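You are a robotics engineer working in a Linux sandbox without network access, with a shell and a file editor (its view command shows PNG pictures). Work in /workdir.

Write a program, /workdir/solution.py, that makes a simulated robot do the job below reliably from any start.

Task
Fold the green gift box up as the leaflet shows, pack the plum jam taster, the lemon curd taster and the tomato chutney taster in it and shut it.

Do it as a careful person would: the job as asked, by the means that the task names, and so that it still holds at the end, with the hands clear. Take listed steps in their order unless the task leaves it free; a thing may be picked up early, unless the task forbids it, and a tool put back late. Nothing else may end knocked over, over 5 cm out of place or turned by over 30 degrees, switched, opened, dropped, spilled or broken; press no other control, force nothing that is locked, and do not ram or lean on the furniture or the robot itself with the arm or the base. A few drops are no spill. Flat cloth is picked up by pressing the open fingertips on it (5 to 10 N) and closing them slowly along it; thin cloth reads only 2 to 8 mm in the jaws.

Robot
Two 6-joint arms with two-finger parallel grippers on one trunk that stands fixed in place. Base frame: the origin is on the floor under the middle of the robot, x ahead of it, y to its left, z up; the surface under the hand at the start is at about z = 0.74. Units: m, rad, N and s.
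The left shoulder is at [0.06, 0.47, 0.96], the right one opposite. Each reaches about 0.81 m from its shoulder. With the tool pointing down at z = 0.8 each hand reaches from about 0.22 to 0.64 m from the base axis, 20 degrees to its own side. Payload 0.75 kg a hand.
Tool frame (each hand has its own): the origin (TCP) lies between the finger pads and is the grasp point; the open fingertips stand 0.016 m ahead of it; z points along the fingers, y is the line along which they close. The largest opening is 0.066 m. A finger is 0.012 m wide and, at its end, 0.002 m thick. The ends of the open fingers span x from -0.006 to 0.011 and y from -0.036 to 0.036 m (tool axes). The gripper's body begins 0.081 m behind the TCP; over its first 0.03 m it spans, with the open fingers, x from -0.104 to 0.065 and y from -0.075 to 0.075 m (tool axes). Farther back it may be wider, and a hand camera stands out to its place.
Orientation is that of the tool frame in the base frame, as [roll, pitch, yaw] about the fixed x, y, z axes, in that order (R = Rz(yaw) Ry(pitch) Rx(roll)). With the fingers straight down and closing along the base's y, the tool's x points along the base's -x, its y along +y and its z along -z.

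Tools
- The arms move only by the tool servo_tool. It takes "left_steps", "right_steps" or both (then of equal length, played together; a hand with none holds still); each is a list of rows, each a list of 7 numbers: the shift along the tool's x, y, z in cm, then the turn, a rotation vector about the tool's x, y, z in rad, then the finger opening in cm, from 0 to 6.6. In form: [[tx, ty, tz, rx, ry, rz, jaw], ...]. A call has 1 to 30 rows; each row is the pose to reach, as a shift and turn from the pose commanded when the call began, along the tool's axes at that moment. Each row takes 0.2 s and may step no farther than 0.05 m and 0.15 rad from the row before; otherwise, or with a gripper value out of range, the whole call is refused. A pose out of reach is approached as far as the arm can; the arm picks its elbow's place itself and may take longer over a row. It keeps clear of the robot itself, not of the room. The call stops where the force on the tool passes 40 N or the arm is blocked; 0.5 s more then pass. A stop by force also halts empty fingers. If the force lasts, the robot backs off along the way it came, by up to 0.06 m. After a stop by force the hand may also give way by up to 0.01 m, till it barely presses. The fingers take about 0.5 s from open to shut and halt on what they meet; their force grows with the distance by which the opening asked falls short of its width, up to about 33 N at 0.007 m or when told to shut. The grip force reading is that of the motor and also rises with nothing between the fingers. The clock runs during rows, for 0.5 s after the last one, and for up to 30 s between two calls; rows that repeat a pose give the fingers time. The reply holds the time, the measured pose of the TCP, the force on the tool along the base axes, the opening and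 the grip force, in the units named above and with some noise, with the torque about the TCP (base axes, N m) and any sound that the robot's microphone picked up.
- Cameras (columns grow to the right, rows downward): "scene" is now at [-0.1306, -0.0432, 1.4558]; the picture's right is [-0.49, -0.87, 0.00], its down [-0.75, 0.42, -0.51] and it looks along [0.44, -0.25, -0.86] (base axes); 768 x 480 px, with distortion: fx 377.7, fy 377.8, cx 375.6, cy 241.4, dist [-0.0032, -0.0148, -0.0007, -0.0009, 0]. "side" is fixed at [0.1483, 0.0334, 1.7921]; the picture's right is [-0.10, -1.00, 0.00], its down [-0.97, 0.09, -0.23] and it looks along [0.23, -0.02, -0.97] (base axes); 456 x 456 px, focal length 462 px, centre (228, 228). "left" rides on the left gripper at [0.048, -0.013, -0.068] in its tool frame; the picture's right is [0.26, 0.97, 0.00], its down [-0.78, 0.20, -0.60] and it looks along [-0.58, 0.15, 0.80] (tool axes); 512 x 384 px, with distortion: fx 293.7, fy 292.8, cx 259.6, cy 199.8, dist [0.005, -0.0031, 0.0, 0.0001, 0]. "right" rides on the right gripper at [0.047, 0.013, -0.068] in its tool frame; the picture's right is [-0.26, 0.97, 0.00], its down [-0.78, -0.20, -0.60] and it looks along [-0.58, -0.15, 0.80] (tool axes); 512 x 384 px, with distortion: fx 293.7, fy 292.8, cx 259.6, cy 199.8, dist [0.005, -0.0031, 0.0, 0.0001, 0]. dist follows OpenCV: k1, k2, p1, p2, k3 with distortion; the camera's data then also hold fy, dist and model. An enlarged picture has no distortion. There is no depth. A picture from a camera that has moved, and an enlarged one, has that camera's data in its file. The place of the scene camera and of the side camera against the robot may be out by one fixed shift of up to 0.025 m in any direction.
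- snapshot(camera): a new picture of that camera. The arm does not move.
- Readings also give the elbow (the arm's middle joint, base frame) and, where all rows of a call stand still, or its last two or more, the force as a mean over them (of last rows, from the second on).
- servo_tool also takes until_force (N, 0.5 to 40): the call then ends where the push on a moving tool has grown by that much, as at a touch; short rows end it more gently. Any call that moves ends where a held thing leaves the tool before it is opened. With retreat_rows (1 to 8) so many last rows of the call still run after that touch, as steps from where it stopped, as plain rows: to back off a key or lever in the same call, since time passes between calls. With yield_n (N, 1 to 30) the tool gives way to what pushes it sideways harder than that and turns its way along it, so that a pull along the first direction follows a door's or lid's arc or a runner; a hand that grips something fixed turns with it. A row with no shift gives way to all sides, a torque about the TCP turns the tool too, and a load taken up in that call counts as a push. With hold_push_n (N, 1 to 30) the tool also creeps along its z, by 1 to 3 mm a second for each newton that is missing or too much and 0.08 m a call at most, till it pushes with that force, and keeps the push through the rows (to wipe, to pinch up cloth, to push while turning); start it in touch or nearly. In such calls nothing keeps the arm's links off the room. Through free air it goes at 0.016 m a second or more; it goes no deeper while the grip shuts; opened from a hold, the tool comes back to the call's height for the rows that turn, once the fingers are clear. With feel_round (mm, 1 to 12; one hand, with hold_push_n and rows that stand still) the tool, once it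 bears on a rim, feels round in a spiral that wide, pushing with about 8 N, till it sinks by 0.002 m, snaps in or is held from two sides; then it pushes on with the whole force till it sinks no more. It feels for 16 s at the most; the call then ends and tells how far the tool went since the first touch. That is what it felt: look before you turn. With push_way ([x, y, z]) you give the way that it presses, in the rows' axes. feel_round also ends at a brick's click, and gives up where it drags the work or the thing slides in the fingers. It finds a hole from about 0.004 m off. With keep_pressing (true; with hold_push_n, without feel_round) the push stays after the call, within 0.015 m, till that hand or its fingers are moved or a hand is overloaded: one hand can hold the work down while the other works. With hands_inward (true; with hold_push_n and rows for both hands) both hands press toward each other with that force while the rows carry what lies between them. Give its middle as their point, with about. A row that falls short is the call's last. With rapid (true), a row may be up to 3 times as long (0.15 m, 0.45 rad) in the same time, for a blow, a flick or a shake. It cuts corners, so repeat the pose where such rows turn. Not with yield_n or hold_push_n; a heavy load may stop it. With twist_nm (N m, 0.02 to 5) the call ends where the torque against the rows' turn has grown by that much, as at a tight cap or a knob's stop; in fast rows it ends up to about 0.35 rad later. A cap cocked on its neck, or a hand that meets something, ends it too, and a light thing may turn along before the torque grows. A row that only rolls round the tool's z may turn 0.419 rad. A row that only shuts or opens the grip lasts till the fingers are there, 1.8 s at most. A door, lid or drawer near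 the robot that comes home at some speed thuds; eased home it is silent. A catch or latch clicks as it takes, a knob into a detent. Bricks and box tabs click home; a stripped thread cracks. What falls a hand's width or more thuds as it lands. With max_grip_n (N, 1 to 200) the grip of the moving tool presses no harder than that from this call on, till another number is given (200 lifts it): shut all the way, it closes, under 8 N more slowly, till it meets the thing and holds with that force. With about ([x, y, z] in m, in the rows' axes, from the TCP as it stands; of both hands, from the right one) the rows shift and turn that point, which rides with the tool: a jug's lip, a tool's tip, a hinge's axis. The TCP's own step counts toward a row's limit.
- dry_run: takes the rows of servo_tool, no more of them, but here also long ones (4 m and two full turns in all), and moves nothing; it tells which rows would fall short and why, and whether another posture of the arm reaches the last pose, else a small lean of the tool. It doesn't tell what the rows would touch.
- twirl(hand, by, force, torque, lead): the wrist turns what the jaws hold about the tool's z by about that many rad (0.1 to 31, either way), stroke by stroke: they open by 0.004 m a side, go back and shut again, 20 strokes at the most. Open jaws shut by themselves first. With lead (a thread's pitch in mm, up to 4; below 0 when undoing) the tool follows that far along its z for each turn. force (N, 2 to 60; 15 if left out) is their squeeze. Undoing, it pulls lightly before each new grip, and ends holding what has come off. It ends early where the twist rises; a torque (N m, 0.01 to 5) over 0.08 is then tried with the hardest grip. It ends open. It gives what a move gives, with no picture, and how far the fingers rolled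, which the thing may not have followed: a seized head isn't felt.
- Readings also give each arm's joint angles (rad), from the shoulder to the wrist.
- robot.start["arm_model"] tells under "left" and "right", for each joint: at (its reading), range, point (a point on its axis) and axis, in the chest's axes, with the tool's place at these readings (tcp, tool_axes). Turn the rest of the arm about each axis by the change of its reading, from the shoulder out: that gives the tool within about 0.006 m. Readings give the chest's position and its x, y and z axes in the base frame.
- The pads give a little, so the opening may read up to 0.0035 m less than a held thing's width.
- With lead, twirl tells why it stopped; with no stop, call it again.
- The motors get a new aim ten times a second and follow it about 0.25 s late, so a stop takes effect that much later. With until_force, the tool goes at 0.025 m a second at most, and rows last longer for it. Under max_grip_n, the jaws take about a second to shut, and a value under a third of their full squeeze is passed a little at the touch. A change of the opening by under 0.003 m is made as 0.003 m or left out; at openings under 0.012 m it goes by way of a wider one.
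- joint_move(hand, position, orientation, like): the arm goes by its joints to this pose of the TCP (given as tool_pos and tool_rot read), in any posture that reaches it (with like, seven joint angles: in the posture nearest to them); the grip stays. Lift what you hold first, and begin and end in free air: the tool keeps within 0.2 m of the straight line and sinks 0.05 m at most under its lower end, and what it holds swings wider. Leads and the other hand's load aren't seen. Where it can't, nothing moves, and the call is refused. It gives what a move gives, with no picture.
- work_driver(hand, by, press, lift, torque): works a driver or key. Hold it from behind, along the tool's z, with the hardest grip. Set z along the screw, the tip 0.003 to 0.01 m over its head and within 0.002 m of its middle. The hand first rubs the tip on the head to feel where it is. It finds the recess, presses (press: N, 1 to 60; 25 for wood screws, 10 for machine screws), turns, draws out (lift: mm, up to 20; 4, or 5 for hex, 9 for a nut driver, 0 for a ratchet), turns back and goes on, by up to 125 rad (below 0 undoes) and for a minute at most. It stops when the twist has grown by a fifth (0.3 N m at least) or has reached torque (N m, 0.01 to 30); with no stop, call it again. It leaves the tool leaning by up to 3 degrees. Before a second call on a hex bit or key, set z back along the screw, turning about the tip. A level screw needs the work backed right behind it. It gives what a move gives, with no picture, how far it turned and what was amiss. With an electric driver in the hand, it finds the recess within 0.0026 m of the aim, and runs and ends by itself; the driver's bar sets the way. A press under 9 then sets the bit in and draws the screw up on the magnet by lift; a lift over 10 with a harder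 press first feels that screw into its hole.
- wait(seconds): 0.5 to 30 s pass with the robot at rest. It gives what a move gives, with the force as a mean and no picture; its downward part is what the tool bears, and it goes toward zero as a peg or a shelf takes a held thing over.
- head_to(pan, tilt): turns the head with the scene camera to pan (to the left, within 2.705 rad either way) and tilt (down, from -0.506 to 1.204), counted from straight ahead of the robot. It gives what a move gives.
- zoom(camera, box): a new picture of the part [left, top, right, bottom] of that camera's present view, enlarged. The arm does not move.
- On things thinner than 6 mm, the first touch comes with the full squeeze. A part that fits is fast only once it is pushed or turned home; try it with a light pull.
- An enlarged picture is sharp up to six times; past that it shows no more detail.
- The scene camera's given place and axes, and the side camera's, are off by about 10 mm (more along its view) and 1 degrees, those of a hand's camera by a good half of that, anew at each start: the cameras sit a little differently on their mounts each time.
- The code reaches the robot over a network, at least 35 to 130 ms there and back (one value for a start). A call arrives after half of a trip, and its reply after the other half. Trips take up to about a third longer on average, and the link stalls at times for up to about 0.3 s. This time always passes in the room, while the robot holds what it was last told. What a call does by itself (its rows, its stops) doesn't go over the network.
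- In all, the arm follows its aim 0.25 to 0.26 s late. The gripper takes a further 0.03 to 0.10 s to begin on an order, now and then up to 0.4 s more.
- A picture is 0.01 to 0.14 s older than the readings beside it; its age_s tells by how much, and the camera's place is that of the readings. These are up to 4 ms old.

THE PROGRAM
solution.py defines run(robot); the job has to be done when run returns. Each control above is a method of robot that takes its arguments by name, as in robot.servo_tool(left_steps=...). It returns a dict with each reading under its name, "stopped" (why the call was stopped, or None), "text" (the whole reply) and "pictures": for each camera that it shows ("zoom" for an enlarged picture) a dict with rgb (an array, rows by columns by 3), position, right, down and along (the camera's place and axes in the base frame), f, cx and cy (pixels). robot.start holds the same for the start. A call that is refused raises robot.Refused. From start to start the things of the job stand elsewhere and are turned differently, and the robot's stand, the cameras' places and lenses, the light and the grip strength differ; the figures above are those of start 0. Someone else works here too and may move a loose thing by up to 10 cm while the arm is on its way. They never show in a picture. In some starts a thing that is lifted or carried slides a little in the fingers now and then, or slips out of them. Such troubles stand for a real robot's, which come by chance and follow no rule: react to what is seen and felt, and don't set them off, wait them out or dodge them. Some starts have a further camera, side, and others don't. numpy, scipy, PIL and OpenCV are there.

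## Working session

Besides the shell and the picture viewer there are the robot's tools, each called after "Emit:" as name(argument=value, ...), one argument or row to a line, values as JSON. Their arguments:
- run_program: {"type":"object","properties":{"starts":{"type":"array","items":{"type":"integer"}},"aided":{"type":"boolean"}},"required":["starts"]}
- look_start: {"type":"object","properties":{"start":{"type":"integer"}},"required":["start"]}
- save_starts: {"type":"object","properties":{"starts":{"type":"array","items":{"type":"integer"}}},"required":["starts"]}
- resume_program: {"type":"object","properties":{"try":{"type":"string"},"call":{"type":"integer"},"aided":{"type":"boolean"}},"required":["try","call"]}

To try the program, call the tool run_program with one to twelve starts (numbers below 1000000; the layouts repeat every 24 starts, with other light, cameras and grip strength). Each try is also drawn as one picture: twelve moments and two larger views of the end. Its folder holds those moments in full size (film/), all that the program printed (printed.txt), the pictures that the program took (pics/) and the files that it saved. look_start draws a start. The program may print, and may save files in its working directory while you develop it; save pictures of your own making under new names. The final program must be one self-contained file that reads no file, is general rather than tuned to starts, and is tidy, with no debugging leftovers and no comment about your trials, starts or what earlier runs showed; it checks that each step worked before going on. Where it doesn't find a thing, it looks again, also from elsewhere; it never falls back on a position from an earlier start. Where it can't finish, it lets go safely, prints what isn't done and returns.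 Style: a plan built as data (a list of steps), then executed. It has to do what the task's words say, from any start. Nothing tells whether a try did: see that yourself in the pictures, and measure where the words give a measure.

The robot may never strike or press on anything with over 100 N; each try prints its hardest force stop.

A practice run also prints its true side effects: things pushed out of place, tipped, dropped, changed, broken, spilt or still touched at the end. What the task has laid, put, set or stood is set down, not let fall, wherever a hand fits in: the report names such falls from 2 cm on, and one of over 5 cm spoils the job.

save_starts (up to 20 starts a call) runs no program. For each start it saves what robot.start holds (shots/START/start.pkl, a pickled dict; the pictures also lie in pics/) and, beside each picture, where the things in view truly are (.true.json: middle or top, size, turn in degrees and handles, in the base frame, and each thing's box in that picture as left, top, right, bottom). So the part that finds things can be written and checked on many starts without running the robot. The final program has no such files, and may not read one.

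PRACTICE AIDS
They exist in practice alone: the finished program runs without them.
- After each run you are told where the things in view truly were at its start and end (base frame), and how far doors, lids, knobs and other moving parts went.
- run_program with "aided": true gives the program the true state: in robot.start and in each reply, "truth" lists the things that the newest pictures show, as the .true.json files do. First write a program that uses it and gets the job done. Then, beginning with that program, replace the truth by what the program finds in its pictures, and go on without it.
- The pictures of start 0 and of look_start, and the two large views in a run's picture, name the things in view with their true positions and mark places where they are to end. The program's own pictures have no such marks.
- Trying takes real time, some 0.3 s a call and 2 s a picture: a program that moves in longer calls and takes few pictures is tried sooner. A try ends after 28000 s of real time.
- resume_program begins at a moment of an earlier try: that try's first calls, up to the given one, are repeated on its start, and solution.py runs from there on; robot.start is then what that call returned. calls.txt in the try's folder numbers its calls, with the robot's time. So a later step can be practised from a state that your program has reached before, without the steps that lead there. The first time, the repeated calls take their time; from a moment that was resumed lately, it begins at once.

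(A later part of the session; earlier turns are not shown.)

```bash
cd /workdir && cat src/p5_find.py src/p6_moves.py
```

```text
# ---------------------------------------------------------------- finding things

class Chart:
    """The level z as a view shows it, seen from straight above."""

    def __init__(self, view, z, low, high, step):
        self.low, self.step = np.array(low, float), step
        x, y = np.meshgrid(np.arange(low[0], high[0], step), np.arange(low[1], high[1], step))
        self.points = np.stack([x, y, np.full_like(x, z)], -1)
        self.pixels = view.project(self.points).astype(np.float32)

    def sample(self, image):
        return cv2.remap(image.astype(np.float32), self.pixels[..., 0], self.pixels[..., 1], cv2.INTER_LINEAR)


def find_blank(view):
    """Rough pose of the flat blank, or None."""
    chart = Chart(view, TABLE + CARD, (-200, -650), (1000, 850), 5.0)
    lit = view.bright > 50
    evidence = chart.sample(1.0 * (lit & (view.green > 0.03)) - (lit & (view.green < -0.045)))
    half, best = 64, (0, None)
    for yaw in np.arange(-180, 180, 3.0):
        shape = np.zeros((2 * half + 1, 2 * half + 1), np.uint8)
        for panel in PANELS.values():
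            corners = panel.outline @ flat_pose(0, 0, yaw)[:2, :2].T / chart.step + half
            cv2.fillPoly(shape, [np.int32(16 * corners)], 1, shift=4)
        pattern = 2.0 * shape - cv2.dilate(shape, np.ones((9, 9), np.uint8))
        _, score, _, corner = cv2.minMaxLoc(cv2.matchTemplate(evidence, pattern.astype(np.float32), cv2.TM_CCORR))
        if score / shape.sum() > best[0]:
            best = score / shape.sum(), flat_pose(*(chart.low + chart.step * (np.array(corner) + half)), yaw)
    return best[1] if best[0] > 0.5 else None


def find_clutter(view):
    """Points of the table that the leaflet or the tray covers: both are paler than the wood."""
    chart = Chart(view, TABLE, (230, -450), (800, 600), 4.0)
    warmth = chart.sample((view.smooth[..., 0] - view.smooth[..., 2]) / (view.smooth.sum(-1) + 40))
    bright, green = chart.sample(view.bright), chart.sample(view.green)
    wood = (green < -0.06) & (bright > 60)
    pale = (warmth < 0.55 * np.median(warmth[wood])) & (green < 0.02) & (bright > 0.75 * np.median(bright[wood]))
    card = cv2.dilate(np.uint8(green > 0.04), np.ones((3, 3), np.uint8))
    pale = cv2.morphologyEx(np.uint8(pale & (card == 0)), cv2.MORPH_OPEN, np.ones((2, 2), np.uint8))
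    points = chart.points[pale > 0]
    return points[(points[:, 0] > 500) | (points[:, 1] < 60)]


def cut_edges(panel):
    """The points of a panel's rim that lie on a cut and not on a crease, with their directions."""
    points, along, outward = rim_points(panel)
    cut = ~np.any([within(other.outline, points + 0.4 * outward) for other in PANELS.values()], 0)
    return points[cut] - (0, 0, CARD / 2), along[cut], outward[cut]


CUTS = {name: cut_edges(panel) for name, panel in PANELS.items()}


def silhouette(view, faces):
    image = np.zeros(view.green.shape, np.uint8)
    for corners in faces:
        cv2.fillPoly(image, [np.int32(16 * view.project(corners))], 1, shift=4)
    return image


class Box:
    """The box's pose on the table and the angles of its creases."""

    def __init__(self, pose, angles=None):
        self.pose, self.angles = pose, dict.fromkeys(PANELS, 0.0) | (angles or {})

    def changed(self, shift=(0, 0, 0), angles=None):
        """A copy, shifted by (u, v, degrees) and with some creases at other angles."""
        return Box(self.pose @ twist([*shift[:2], 0, 0, 0, np.radians(shift[2])]), self.angles | (angles or {}))

    def frames(self):
        frames = {None: self.pose}
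        for name, panel in PANELS.items():
            frames[name] = frames[panel.parent] @ hinged(panel.point, panel.axis, self.angles[name])
        return [frames[name] for name in PANELS]

    def points(self):
        return np.vstack([carry(F, face_points(panel, 10)) for F, panel in zip(self.frames(), PANELS.values())])

    def cuts(self):
        """Middle, direction, outward normal and thickness direction of each piece of cut edge."""
        parts = [(carry(F, points), along @ F[:3, :3].T, outward @ F[:3, :3].T, np.tile(F[:3, 2], (len(points), 1)))
                 for F, (points, along, outward) in zip(self.frames(), CUTS.values())]
        return [np.vstack(part) for part in zip(*parts)]

    def hides(self, eye, points):
        """Which points lie behind a panel, seen from eye."""
        hidden = np.zeros(len(points), bool)
        for F, panel in zip(self.frames(), PANELS.values()):
            E, P = (carry(inv(F), p) - (0, 0, CARD / 2) for p in (eye, points))
            behind = np.flatnonzero(P[:, 2] * np.sign(E[2]) < -0.5)
            hidden[behind] |= within(panel.outline, E + (P[behind] - E) * E[2] / (E[2] - P[behind, 2:]))
        return hidden

    def faces(self):
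        """The corners of both faces of each panel."""
        return [carry(F, np.insert(panel.outline, 2, z, 1))
                for F, panel in zip(self.frames(), PANELS.values()) for z in (0, CARD)]

    def drawn(self, view):
        """1 where the view should show green card, 0 on cut edges and elsewhere."""
        image = silhouette(view, self.faces())
        middle, along, outward, across = self.cuts()
        eye = view.pose[:3, 3]
        shown = np.sum(outward * (eye - middle), 1) > 0.2 * norm(eye - middle, axis=1)
        shown[shown] = ~self.hides(eye, middle[shown])
        corners = [(middle + a * along + b * across)[shown] for a, b in ((-2, -1.2), (2, -1.2), (2, 1.2), (-2, 1.2))]
        for quad in np.int32(16 * view.project(np.stack(corners, 1))):
            cv2.fillConvexPoly(image, quad, 0, shift=4)
        return image


class Sighting:
    """A view of the box; balls (centres, radii) cover what stands in front of it."""

    def __init__(self, view, balls=((), ())):
        self.view = view
        self.clear = clear = np.ones(view.green.shape, np.uint8)
        for centre, radius in zip(*balls):
            centre = carry(inv(view.pose), centre)
            cv2.circle(clear, np.int32(view.pixels(centre)), int(radius * view.focal[0] / max(centre[2], 1)), 0, -1)
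        green, brown = view.green > 0.04, view.green < -0.045
        self.evidence = (green.astype(np.float32) - (brown | (clear & ~green & (view.bright > 110)).astype(bool)))
        self.evidence *= view.bright > 12

    def score(self, box):
        return cv2.sumElems(self.evidence * box.drawn(self.view))[0]

    def slide(self, box, steps):
        """Shift and turn the box while that makes it cover more green."""
        best = self.score(box)
        for step in steps:
            for _ in range(12):
                tried = [box.changed(step * way * (1, 1, 0.4)) for way in np.vstack([np.eye(3), -np.eye(3)])]
                scores = [self.score(other) for other in tried]
                if max(scores) <= best:
                    break
                best, box = max(scores), tried[np.argmax(scores)]
        return box

    def search(self, box, count=3):
        """The likeliest places for the box round about, one for each of the best turns."""
        faces, places = Box(np.eye(4), box.angles).faces()[::2], []

        def score(other):
            return cv2.sumElems(self.evidence * silhouette(self.view, [carry(other.pose, face) for face in faces]))[0]

        for turn in range(-60, 61, 15):
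            shifts = itertools.product(range(-140, 141, 35), range(-175, 176, 35), [turn])
            places.append(max(map(box.changed, shifts), key=score))
        return sorted(places, key=score)[-count:]

    def scan(self, box, name):
        """Try one crease at all angles; without evidence it keeps the one it has."""
        angles = np.arange(-9.0, 126, 3)
        scores = [self.score(box.changed(angles={name: angle})) - 1.5 * abs(angle - box.angles[name]) for angle in angles]
        return box.changed(angles={name: angles[np.argmax(scores)]})

    def refine(self, box):
        """Fit pose and angles to the edges of the green faces; also gives the share of those in sight that fit."""
        view, camera = self.view, inv(self.view.pose)
        prior, x = np.r_[10, 10, 4, np.full(len(PANELS), 2.0)], np.zeros(3 + len(PANELS))

        def model(x):
            return box.changed(x[:3], {name: box.angles[name] + change for name, change in zip(PANELS, x[3:])})

        for reach in (6, 4, 3):
            middle, along, outward, across = model(x).cuts()
            lift = CARD / 2 * np.sign(np.sum(across * (view.pose[:3, 3] - middle), 1))[:, None]
            at, normal = view.normals(carry(camera, middle + lift * across), *(d @ camera[:3, :3].T for d in (along, outward)))
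            image = model(x).drawn(view)
            inside, outside = (map_coordinates(image, (at + d * normal).T[::-1], order=0) for d in (-2.5, 2))
            found, score = find_edges(view.green, at, normal, reach, card_to_wood)
            shown = (inside > outside) & ~model(x).hides(view.pose[:3, 3], middle)
            good = shown & (score > 1)

            def residual(x):
                middle, _, _, across = model(x).cuts()
                return np.sum((view.project(middle + lift * across) - found) * normal, 1)[good] / 3

            x, _ = solve_robust(residual, x, prior, reach / 9, 2)
        unhidden = shown & (map_coordinates(self.clear, at.T[::-1], order=0) > 0)
        return model(x), np.sum(np.abs(residual(x)) < 0.5) / (np.sum(unhidden | good) + 10)

    def fit(self, box, doubtful):
        for steps in ((32, 16, 8, 4, 2), (2, 1)):
            box = self.slide(box, steps)
            for name in doubtful:
                box = self.scan(box, name)
        return self.refine(box)


# The label on each jar's lid: its warmth and redness, and the weights of brightness, warmth and redness
# by which it stands out from the gold round it
LABELS = {"plum jam": ((0.23, 0.24), (0, 0, 2.8)),
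          "lemon curd": ((0.38, -0.27), (2.0, 0, -2.2)),
          "tomato chutney": ((0.54, 0.23), (0, 0.8, 2.3))}
SHADES = np.float32([(1 / 3, 1 / 3, 1 / 3), (0.5, 0, -0.5), (0.5, -1, 0.5)])


def find_jar(view, name, low, high, foot):
    """Where between low and high the jar stands on the level foot, or None."""
    chart = Chart(view, foot + JAR_HEIGHT, low, high, 1.0)
    shades = np.log(chart.sample(view.smooth) + 15) @ SHADES.T
    hue, weights = map(np.float32, LABELS[name])
    y, x = np.mgrid[-20:21, -20:21]
    radius, sector = np.hypot(x, y), np.floor(np.arctan2(y, x) * 3 / np.pi) % 6
    label, gold = (8 < radius) & (radius < 13.2), (14.8 < radius) & (radius < 19)

    def mean(image, part):
        return cv2.filter2D(image, -1, np.float32(part / part.sum()))

    likeness = shades @ weights
    steps = np.array([mean(likeness, label & (sector == i)) - mean(likeness, gold & (sector == i)) for i in range(6)])
    score = steps.mean(0) - steps.std(0) - norm((mean(shades[..., 1:], label) - hue) / (0.27, 0.4), axis=-1) ** 2
    if score.max() < 0.1:
        return None
    near = norm(chart.points - chart.points.reshape(-1, 3)[score.argmax()], axis=-1) < 5
    peak = np.maximum(steps.mean(0)[near] - 0.85 * steps.mean(0)[near].max(), 0)
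    return peak @ chart.points[near] / peak.sum() - (0, 0, JAR_HEIGHT)


# ---------------------------------------------------------------- hand paths, in the box's frame

U, V, UP = np.eye(3)


def toward(tilt, azimuth):
    """A direction that leans by tilt from straight down."""
    return np.array([sind(tilt) * cosd(azimuth), sind(tilt) * sind(azimuth), -cosd(tilt)])


def fingertip(tip, pointing, closing, jaw, finger=0, push=(0, 0, 0)):
    """Aim for the middle of the fingertips, or with finger +1 or -1 for the tip on that side of closing."""
    return Aim(hand_pose(np.asarray(tip, float), pointing, np.asarray(closing, float), finger * jaw / 2), jaw, push)


def drawn_back(aim, back, up=0):
    return Aim(pose(p=(0, 0, up)) @ aim.pose @ pose(p=(0, 0, -back)), aim.jaw)


def with_jaw(aim, jaw):
    return Aim(aim.pose, jaw)


def mirrored(aim, side):
    """An aim made for the left side, on the given side."""
    M = np.diag([1.0, side, 1, 1])
    return Aim(M @ aim.pose @ M, aim.jaw, aim.push * (1, side, 1))


def fork(wall, angle, depth, slant, lean, jaw, down=0):
    """From the left, one finger behind the front or back wall and the other before it."""
    end, F = 1 if wall == "back" else -1, frame(wall, {wall: angle})
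    pointing = np.array([-end * cosd(lean) * sind(slant), -cosd(lean) * cosd(slant), sind(lean)])
    tip = carry(F, (end * 102, 90 - depth, 0 if jaw else CARD / 2))
    tip[2] = max(tip[2], 2.6)
    return fingertip(tip, F[:3, :3] @ pointing, -end * F[:3, 2], jaw, end, -down * UP)


def astride(F, point, pointing, inside, outside):
    """The fingertips that far inside and outside of a panel's middle plane, with the hand's camera on top."""
    pointing, normal = F[:3, :3] @ pointing, F[:3, 2]
    middle = carry(F, (*point, CARD / 2)) + normal * (inside - outside) / 2
    return fingertip(middle, pointing, normal * -np.sign(np.cross(normal, pointing)[2]), inside + outside)


def at_ear(wall, angle, along, inside, outside, low=False):
    """The left hand at the crease between a wall and its left ear."""
    end, radius, slant, lean = (1, 48 - 6 * low, 19, 5) if wall == "back" else (-1, 42 - 18 * low, 58, 0)
    pointing = -V * cosd(slant) - end * U * sind(slant) - UP * sind(lean)
    return astride(frame(wall, {wall: angle}), (end * (56.5 + radius), 90 + along), pointing, inside, outside)


def at_front_wall(angle, jaw):
    """The left hand astride the front wall."""
    return astride(frame("front", {"front": angle}), (-98, 25), U * cosd(15) - V * sind(15), jaw / 2, jaw / 2)


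def on_side_wall(outer, rolled, inset, tilt, lean, jaw=None, gap=0, force=0):
    """The left hand's upper finger on the left inner wall; with no jaw given, the other backs the outer wall."""
    F = frame("left inner", {"left outer": outer, "left top": rolled / 2, "left inner": rolled / 2})
    ray = lambda angle: V * cosd(angle) + UP * sind(angle)
    tip = carry(F, (5, 226.7, 0)) - inset * ray(max(outer + rolled, 114 - tilt)) + gap * V
    tip = tip + 2 * ray(-tilt) * (outer + rolled < 170)
    tip[2] = max(tip[2], 4.5)
    return fingertip(tip, U * sind(lean) - ray(90 - tilt) * cosd(lean), ray(-tilt),
                     (95 - tip[1]) / cosd(tilt) if jaw is None else jaw, -1, force * F[:3, 2])


class Edge:
    """A panel's free edge, worked by the outer finger of a hand that stands over it."""

    def __init__(self, hinge, outward, radius, roll):
        self.hinge, self.outward = np.array([*hinge, CARD / 2]), np.asarray(outward, float)
        self.radius, self.roll = radius, roll

    def ray(self, angle):
        return self.outward * cosd(angle) + UP * sind(angle)

    def finger(self, tip, tilt, jaw, push):
        return fingertip(tip, -self.ray(90 - tilt), self.roll * self.outward, jaw, self.roll, push)

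    def at_rim(self, angle, gap=0, clear=0, squeeze=0):
        """The fingertip against the rim, level with the panel's underside."""
        tip = self.hinge + (self.radius + gap) * self.ray(angle) + (clear - CARD / 2) * self.ray(angle + 90)
        return self.finger(tip, 8, 66, -squeeze * self.ray(angle))

    def behind(self, angle, gap=0, squeeze=0):
        """The fingertip a little way under the rim, or behind the panel once that is steep."""
        tilt, jaw = np.interp(angle, (70, 150), (15, 20)), np.interp(angle, (70, 150), (66, 40))
        rim = self.hinge + self.radius * self.ray(angle) - CARD / 2 * self.ray(angle + 90)
        tip = rim - 8 * self.ray(max(angle, 84 - tilt)) + gap * self.outward
        tip[2] = max(tip[2], 2.5)
        return self.finger(tip, tilt, jaw, -squeeze * self.ray(angle))


def side_edge(side):
    return Edge((5, side * 165.1), side * V, 61.6, side)


def pressing(place, side, tilt, azimuth, jaw, roll):
    """Both fingertips side by side on the flat card, the hand leaning to its own side."""
    pointing = toward(tilt, -side * azimuth)
    closing = spin(pointing * np.radians(roll)) @ np.cross(UP, pointing)
    return fingertip((*place, CARD + 5 * sind(tilt)), pointing, closing, jaw)


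def at_lid_foot(angle, jaw, depth=14, push=(0, 0, 0)):
    """The left hand astride the lid, just above the back wall."""
    aim = astride(frame("back", {"back": angle}), (143, 82.2 - depth), -V * cosd(19) - U * sind(19), jaw / 2, jaw / 2)
    return Aim(aim.pose, jaw, push)


def at_side_wall(side, height, jaw, force=0, middle=90):
    """A hand astride a finished side wall."""
    return mirrored(fingertip((5, middle, height), U * sind(33) - UP * cosd(33), V, jaw, push=-force * UP), side)


def at_jar(place, tilt, azimuth, jaw):
    """The right hand on the lid of a jar that stands at place."""
    pointing = toward(tilt, azimuth)
    return fingertip(place + (JAR_HEIGHT - 15) * UP, pointing, np.cross(pointing, UP), jaw)


def over_front_wall(side, jaw):
    """A hand astride the finished box's front wall."""
    return mirrored(fingertip((-56.5, 42, 52), toward(40, -90), U, jaw), side)


def at_flap(angles, angle, jaw):
    """The left hand astride the flap of the upright lid."""
    F = frame("flap", angles | {"flap": angle})
    return fingertip(carry(F, (266, 63, CARD / 2)), F[:3, :3] @ (-V * cosd(22) - U * sind(22)), F[:3, 2], jaw)


def at_wing(angles, along, inside, outside):
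    """The left hand at the crease between the upright lid and its left wing."""
    return astride(frame("lid", angles), (180, 82.2 + along), -V * cosd(15) - U * sind(15), inside, outside)


def on_wall_top(side, height=0, force=0):
    """Shut fingers on top of a finished side wall, leaning away from the lid."""
    return mirrored(fingertip((-5, 91, 69 + height), toward(42, -90), -V, 0, push=-force * UP), side)


def over_corner(lid, flap, tilt, force=0, jaw=None):
    """The left hand's fingers on the outsides of lid and flap; with a jaw given, on the lid alone."""
    angles = {"back": 90, "lid": lid, "flap": flap}
    L, F = frame("lid", angles), frame("flap", angles)
    across = U * cosd(tilt) + UP * sind(tilt)
    if jaw is None:
        front = carry(F, (230.7 + 34, 10, 0))
        jaw = (L[:3, 3] - front) @ L[:3, 2] / (across @ L[:3, 2])
        rear = front + jaw * across
    else:
        rear = carry(L, (230.7 - 30, 10, 0))
    return fingertip(rear, toward(tilt, 0), across, jaw, 1, force * L[:3, 2])
```

```bash
cd /workdir && cat src/p7_job.py
```

```text
# ---------------------------------------------------------------- the work on the table

SIDE = {"left": LEFT, "right": RIGHT}
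LEVEL = np.array([1, 1, 0])
JAR_FOOT = TABLE + 4
JAR_POINTS = np.array([(JAR_WIDTH / 2 * r * cosd(a), JAR_WIDTH / 2 * r * sind(a), z)
                       for a in range(0, 360, 20) for r, z in ((1, 5), (1, 22), (1, JAR_HEIGHT), (0.5, JAR_HEIGHT))])


class Job:
    """The robot and what it knows of the table; aims are given in the box's frame."""

    def __init__(self, robot):
        self.rig = Rig(robot)
        self.box, self.jars, self.clutter = None, {}, np.zeros((0, 3))
        self.blanks, self.blank_views = [], []
        self.station = self.hold = None
        self.locked, self.packed = set(), set()
        self.attempt = 0

    def things(self, without=None):
        """Points on the leaflet's foot, the tray and the jars."""
        jars = [JAR_POINTS + foot for name, foot in self.jars.items() if name != without]
        return np.vstack([np.zeros((1, 3)), self.clutter, *jars])

    def expect(self, box):
        self.box = box
        self.rig.obstacle = np.vstack([box.points(), self.things()])

    def placed(self, aim, at=None):
        B = self.box.pose if at is None else at
        return Aim(B @ aim.pose, aim.jaw, B[:3, :3] @ aim.push)

    def approach(self, hand, aims):
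        """Go to the first aim, in a posture that suits them all."""
        self.rig.travel(hand, [self.placed(aim).pose for aim in aims])

    def play(self, hand, aims, pace=30, **options):
        self.rig.move({hand: [self.placed(aim) for aim in aims]}, pace, **options)

    def place(self, hand, aims, pace=30):
        """Go through free air and come to rest exactly at the last aim."""
        self.play(hand, aims, pace, free=True)
        self.rig.settle([hand])

    def firm(self, hand, aims, pace=7, limit=6, ways=1):
        self.rig.follow({hand: [self.placed(aim) for aim in aims]}, pace, limit, ways)

    def dwell(self, seconds=8):
        """Give a crease time to set."""
        self.rig.note(self.rig.robot.wait(seconds=seconds))

    def survey(self, likely=None, trust=100):
        """Look at the box and fit its place and its creases. Some creases may have the angles in likely now,
        or still their old ones; trust is the number of pixels by which the former get the benefit of the doubt."""
        likely = {name: angle for name, angle in (likely or {}).items() if name not in self.fixed()}
        doubtful, guesses = list(likely), [self.box.changed(angles=likely), self.box][:2 if likely else 1]
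        for _ in range(3):
            sighting = Sighting(self.rig.look_at(np.vstack([guess.points() for guess in guesses])), self.rig.balls())
            fits = [(box, sighting.score(box) + bonus) for guess, bonus in zip(guesses, (trust, 0))
                    for box, agreement in [sighting.fit(guess, doubtful)]
                    if agreement > 0.3 and apart(guess.pose, box.pose)[0] < 25]
            if fits:
                return self.expect(max(fits, key=lambda fit: fit[1])[0])
            wide = Sighting(self.rig.look_at(self.box.points(), 70), self.rig.balls())
            found = [wide.fit(place, doubtful)[0] for guess in guesses for place in wide.search(guess)]
            guesses = [max(found, key=wide.score)]
            doubtful = [name for name in PANELS if name not in self.fixed()]
        raise Failed("the box does not show clearly")

    def fixed(self):
        """The panels that can't move any more."""
        parts = [f"{hand} {part}" for hand in self.locked for part in ("outer", "top", "inner", "front ear", "back ear")]
        return ["floor"] + parts + ["front", "back"] * bool(parts)

    def lock(self, hand):
        """A side wall's tabs have clicked home, which squares it, its ears and the walls that bear them."""
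        self.locked.add(hand)
        self.expect(self.box.changed(angles=dict.fromkeys(self.fixed()[1:], 89.5)))

    def confirm(self):
        """Is the box still where it was?"""
        before = self.box.pose
        self.survey()
        distance, turn = apart(before, self.box.pose)
        if distance > 12 or turn > 0.08:
            raise Failed("the box has been moved")

    def find_jars(self):
        """Look for the loose jars beside the box, in it, then all over the table; those that don't show are forgotten."""
        self.jars, middle = {}, self.box.pose[:2, 3]
        for low, high in (((200, -450), (680, 20)), (middle - 120, middle + 120), ((150, -600), (800, 0)), ((150, -50), (800, 550))):
            missing = [name for name in LABELS if name not in {*self.jars, *self.packed}]
            if missing:
                corners = [(x, y, JAR_FOOT + JAR_HEIGHT) for x, y in itertools.product(*zip(low, high))]
                view = self.rig.look_at(corners, 0)
                found = {name: find_jar(view, name, low, high, JAR_FOOT) for name in missing}
                self.jars.update({name: foot for name, foot in found.items() if foot is not None})
        self.expect(self.box)

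    def clear_view(self, likely=None):
        """Park the hands that hold nothing; likely gives new angles that some creases may have now."""
        if likely:
            self.rig.obstacle = np.vstack([self.box.changed(angles=likely).points(), self.things()])
        for hand in HANDS:
            if self.hold is None or hand != self.hold.hand:
                self.rig.park(hand)

    def take_hold(self, hold):
        if hold is not self.hold:
            self.release()
            if hold is not None:
                hold.take(self)
                self.hold = hold
                self.confirm()

    def release(self):
        hold, self.hold = self.hold, None
        if hold is not None:
            hold.release(self)
            self.rig.park(hold.hand)

    def withdraw(self, hand):
        """Open a hand, draw it back along its fingers and park it."""
        arm = self.rig.arms[hand]
        for back, up in ((85, 25), (50, 50), (0, 80)):
            if np.abs(arm.q - PARKED).max() < 0.1:
                return
            try:
                self.rig.relax(hand)
                here = Aim(arm.pose, min(66, arm.width + (12 if arm.width > 36 else 36)))
                self.rig.move({hand: [here, here, here, drawn_back(here, back), drawn_back(here, back, up)]}, 12)
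                break
            except (Failed, self.rig.robot.Refused):
                continue
        self.rig.park(hand)

    def back_off(self):
        """After a mishap: take the working hand away, then the one that holds the box."""
        hold, self.station = self.hold, None
        for hand in HANDS:
            if hold is None or hand != hold.hand:
                self.withdraw(hand)
        try:
            self.release()
        except (Failed, self.rig.robot.Refused):
            self.withdraw(hold.hand)


# ---------------------------------------------------------------- finding the blank and calibrating on it

GAZES = ((340, 50, TABLE), (380, 300, TABLE), (380, -200, TABLE))
VIEWPOINTS = (((-90, 60, 150), 0, 0, 66), ((-60, 90, 110), 30, 40, 66), ((-60, 110, 110), 40, -30, 66),
              ((20, 110, 130), 20, 80, 66), ((-90, 40, 120), 15, -30, 40))


def find_box(job):
    job.clear_view()
    for gaze in GAZES:
        blank = find_blank(job.rig.turn_head(gaze))
        if blank is not None:
            job.expect(Box(blank))
            job.rig.turn_head(GAZES[0])
            return
    raise Failed("no green blank is in sight")


def hand_views(job, hand):
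    """Pictures of the flat blank from one hand in several postures."""
    arm, side, views = job.rig.arms[hand], SIDE[hand], []
    for offset, tilt, roll, jaw in VIEWPOINTS:
        T = hand_pose(job.box.pose[:3, 3] + offset * np.array([1, side, 1]), toward(tilt, -90 * side), V)
        T = T @ pose(spin([0, 0, np.radians(roll * side)]))
        homeward = pose(p=25 * unit((arm.points[0] - T[:3, 3]) * LEVEL))
        for _ in range(12):
            if arm.posture([inv(homeward) @ T, T]) is None:
                T = homeward @ T
        job.rig.travel(hand, [T])
        job.rig.move({hand: [Aim(T, jaw)] * 2}, free=True)
        views.append(job.rig.look(hand))
    job.rig.park(hand)
    return views


def calibrate_on_blank(job):
    """Learn how the arms and the cameras truly stand, then note what else is on the table."""
    rig = job.rig
    job.survey()
    blank, views = job.box.pose, [rig.look_at(job.box.points())]
    views[0].rim = fit_blank(views[0], inv(views[0].pose) @ blank)[1]
    for hand, arm in rig.arms.items():
        own = hand_views(job, hand)
        arm.mount = fit_mount(own + [view for earlier in job.blank_views for view in earlier if view.hand == hand])
        for view in own:
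            view.pose = arm.true_pose(view.q) @ arm.mount
            guess = Sighting(view).slide(Box(blank), (16, 8, 4))
            view.rim = fit_blank(view, inv(view.pose) @ guess.pose)[1]
        if sum(len(view.rim[0]) > 60 for view in own) < 3:
            raise Failed(f"the {hand} hand's camera does not see the blank")
        views += [view for view in own if len(view.rim[0]) > 60]
    job.survey()
    if apart(blank, job.box.pose)[0] > 3:
        raise Failed("the box has been moved")
    rig.scene_error, blank = calibrate(rig.arms, job.blank_views + [views], job.blanks + [blank])
    job.blanks.append(blank)
    job.blank_views.append(views)
    for arm in rig.arms.values():
        arm.read(rig.reply)
        arm.goal = arm.true_pose(arm.want)
    job.clutter = find_clutter(rig.look_around())
    job.expect(Box(blank))
    job.find_jars()


# ---------------------------------------------------------------- moving the box

def room_for(aims, things):
    """How far a hand stays from things and from the arms' plate at these aims (base frame)."""
    centres, radii = (np.concatenate(part) for part in zip(*(hand_balls(aim.pose, aim.jaw) for aim in aims)))
    return np.min(things.query(centres)[0] - radii), np.min(from_mount(centres) - radii)


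def fingers_on_blank(job, hand, to):
    """The aims with which shut fingers can push the flat blank all the way: a function of (share, height, force)."""
    arm, start, things = job.rig.arms[hand], job.box.pose, cKDTree(job.things())
    best = (-np.inf, None)
    for (u, v), roll in itertools.product(((0, 135), (35, 135), (90, 115), (0, 195)), (0, 45, -45, 90, -90)):
        def finger(share, height=0, force=0, place=(u, SIDE[hand] * v, 4), roll=roll):
            tip = carry(blend(start, to, share), place) + height * UP
            away = (tip - arm.points[0]) * LEVEL
            pointing = toward(np.interp(norm(away), (480, 690), (3, 42)), np.degrees(np.arctan2(away[1], away[0])))
            return fingertip(tip, pointing, spin(pointing * np.radians(roll)) @ np.cross(UP, pointing), 0, push=-force * UP)

        way = [finger(0, 130), finger(0), finger(0.5), finger(1), finger(1, 130)]
        room = min(*room_for(way, things), 10)
        if room > best[0] and arm.posture([aim.pose for aim in way]) is not None:
            best = room, finger
    if best[1] is None:
        raise Failed(f"the {hand} hand can't reach the blank")
    return best[1]


def slide_blank(job, to):
    """Slide the flat blank under the fingertips of both hands."""
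    rig, fingers = job.rig, {hand: fingers_on_blank(job, hand, to) for hand in HANDS}

    def both(*stops):
        return {hand: [finger(*stop) for stop in stops] for hand, finger in fingers.items()}

    for hand, way in both((0, 130), (0,), (0.5,), (1,), (1, 130)).items():
        rig.travel(hand, [aim.pose for aim in way])
    job.confirm()
    rig.move(both((0, 130), (0, 8)), free=True)
    rig.settle(HANDS)
    rig.move(both((0,), (0, 0, 16)), 6)
    rig.follow(both(*((share, 0, 16) for share in (0.25, 0.5, 0.75, 1))), 6, 14, LEVEL)
    rig.move(both((1,), (1, 11), (1, 130)), 20)


def haul(job, to, way_in, afterwards=()):
    """Grip the box with the left hand at the last of three aims, slide it along and let go."""
    start, grip = job.box.pose, with_jaw(way_in[-1], 0)
    job.rig.travel("left", [start @ aim.pose for aim in way_in] + [to @ aim.pose for aim in way_in[::-1]])
    job.confirm()
    job.place("left", way_in[:2])
    job.place("left", way_in[2:], 15)
    job.play("left", [grip] * 3)
    job.rig.follow({"left": [job.placed(grip, blend(start, to, share)) for share in (0.5, 1)]}, 7, 4)
    job.expect(Box(to, job.box.angles))
    if afterwards:
        job.play("left", afterwards, 5)
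    job.play("left", way_in[-1:] * 2 + way_in[::-1], 15)


def move_box(job, to):
    """Move the box by the best handle that it has so far."""
    angles = job.box.angles
    if "left" in job.locked:
        at = at_side_wall(LEFT, 40, 30)
        haul(job, to, [drawn_back(at, 80), drawn_back(at, 45), at])
    elif angles["front"] > 60:
        at = at_front_wall(angles["front"], 36)
        haul(job, to, [drawn_back(at, 35, 80), drawn_back(at, 35), at], [at_front_wall(93, 0)])
    elif angles["back"] > 45:
        beside = at_lid_foot(angles["back"], 44, -70)
        haul(job, to, [drawn_back(beside, 0, 60), beside, at_lid_foot(angles["back"], 44)])
    else:
        slide_blank(job, to)
    job.expect(Box(to, angles))


class Station:
    """Where the box stands for a stage of the work. It may shift to the left, and ahead and round within play,
    to keep the box clear of other things and to leave the right hand room on these ways."""

    def __init__(self, x, y, yaw, ahead=(0,), turns=(0,), ways=()):
        shifts = sorted(itertools.product(ahead, range(0, 49, 8), turns), key=lambda shift: norm(np.multiply(shift, (1, 1, 2))))
        self.places, self.ways = [flat_pose(x + dx, y + dy, yaw + turn) for dx, dy, turn in shifts], ways
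        self.place = None

    def choose(self, job):
        things, best = cKDTree(job.things()), (-np.inf, self.places[0])
        for place in self.places:
            ways = [[job.placed(aim, place) for aim in way] for way in self.ways]
            room = min(things.query(Box(place, job.box.angles).points())[0].min(), 12,
                       *(min(np.multiply(room_for(way, things), (1, 0.35)) + (4, 5)) for way in ways))
            if room > best[0] + 1 and all(job.rig.arms["right"].posture([aim.pose for aim in way]) is not None for way in ways):
                best = room, place
            if best[0] > 11:
                break
        return best[1]

    def bring(self, job):
        if job.station is not self:
            self.place = self.choose(job)
        for slack in (4 if job.station is self else 1, 1, 1.5, 2):
            distance, turn = apart(job.box.pose, self.place)
            if distance < 7 * slack and turn < 0.05 * slack:
                job.station = self
                return
            if job.hold:
                job.release()
                job.survey()
            move_box(job, self.place)
            job.clear_view()
            job.survey()
        raise Failed("the box won't go to its place")


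# ---------------------------------------------------------------- holding the box

class Pin:
    """Fingertips that press the box's floor onto the table."""

    def __init__(self, hand, place, tilt, azimuth, jaw, roll=0, height=120):
        self.hand, self.height = hand, height
        self.aim = pressing(place, SIDE[hand], tilt, azimuth, jaw, roll)

    def take(self, job):
        arm, above = job.rig.arms[self.hand], drawn_back(self.aim, 20, self.height)
        job.approach(self.hand, [above, self.aim])
        job.confirm()
        job.place(self.hand, [above, drawn_back(self.aim, 20, self.height - 20)])
        job.place(self.hand, [drawn_back(self.aim, 0, 10)])
        force = 18
        job.play(self.hand, [self.aim, Aim(self.aim.pose, None, -force * UP)], 4)
        for _ in range(3):
            force = np.clip(force + 0.55 * (27 - norm(arm.force)), 10, 28)
            job.play(self.hand, [Aim(self.aim.pose, None, -force * UP)])
            if abs(27 - norm(arm.force)) < 3:
                break

    def release(self, job):
        here = Aim(job.rig.arms[self.hand].goal)
        job.rig.move({self.hand: [here, drawn_back(here, 0, 12), drawn_back(here, 20, self.height)]}, 20)


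class LidHold:
    """The left hand holds the back wall upright and presses it down, by the lid's foot."""

    hand = "left"

    def take(self, job):
        angle = job.box.angles["back"]
        beside, at = at_lid_foot(angle, 44, -70), at_lid_foot(angle, 44)
        job.approach("left", [drawn_back(beside, 0, 60), beside, at, at_lid_foot(87, 0)])
        job.confirm()
        job.place("left", [beside])
        job.place("left", [at], 15)
        job.play("left", [with_jaw(at, 0)] * 3)
        job.firm("left", [at_lid_foot(max(angle, 80), 0, push=-4 * UP), at_lid_foot(87, 0, push=-8 * UP)], ways=LEVEL)
        job.expect(job.box.changed(angles={"back": 87}))

    def release(self, job):
        beside = at_lid_foot(86, 44, -70)
        job.play("left", [at_lid_foot(86, 0)] + [at_lid_foot(86, 44)] * 3 + [beside, drawn_back(beside, 0, 80)])


class FrontHold:
    """A hand grips the finished box's front wall and presses it down."""

    def __init__(self, hand):
        self.hand, self.aim = hand, over_front_wall(SIDE[hand], 30)

    def take(self, job):
        job.approach(self.hand, [drawn_back(self.aim, 70), self.aim])
        job.confirm()
        job.place(self.hand, [drawn_back(self.aim, 35)])
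        job.place(self.hand, [self.aim], 12)
        job.play(self.hand, [with_jaw(self.aim, 0)] * 4 + [Aim(self.aim.pose, 0, -14 * UP)])

    def release(self, job):
        job.play(self.hand, [with_jaw(self.aim, 0), self.aim, self.aim, drawn_back(self.aim, 70)], 20)


class TopHold:
    """The right hand presses on top of the right side wall, out of the lid's way."""

    hand = "right"

    def take(self, job):
        job.approach("right", [drawn_back(on_wall_top(RIGHT, 8), 50), on_wall_top(RIGHT)])
        job.confirm()
        job.place("right", [drawn_back(on_wall_top(RIGHT, 8), 50), on_wall_top(RIGHT, 8)])
        job.play("right", [on_wall_top(RIGHT), on_wall_top(RIGHT, 0, 15)], 3)

    def release(self, job):
        job.play("right", [on_wall_top(RIGHT), on_wall_top(RIGHT, 12), drawn_back(on_wall_top(RIGHT, 100), 20)], 20)
```

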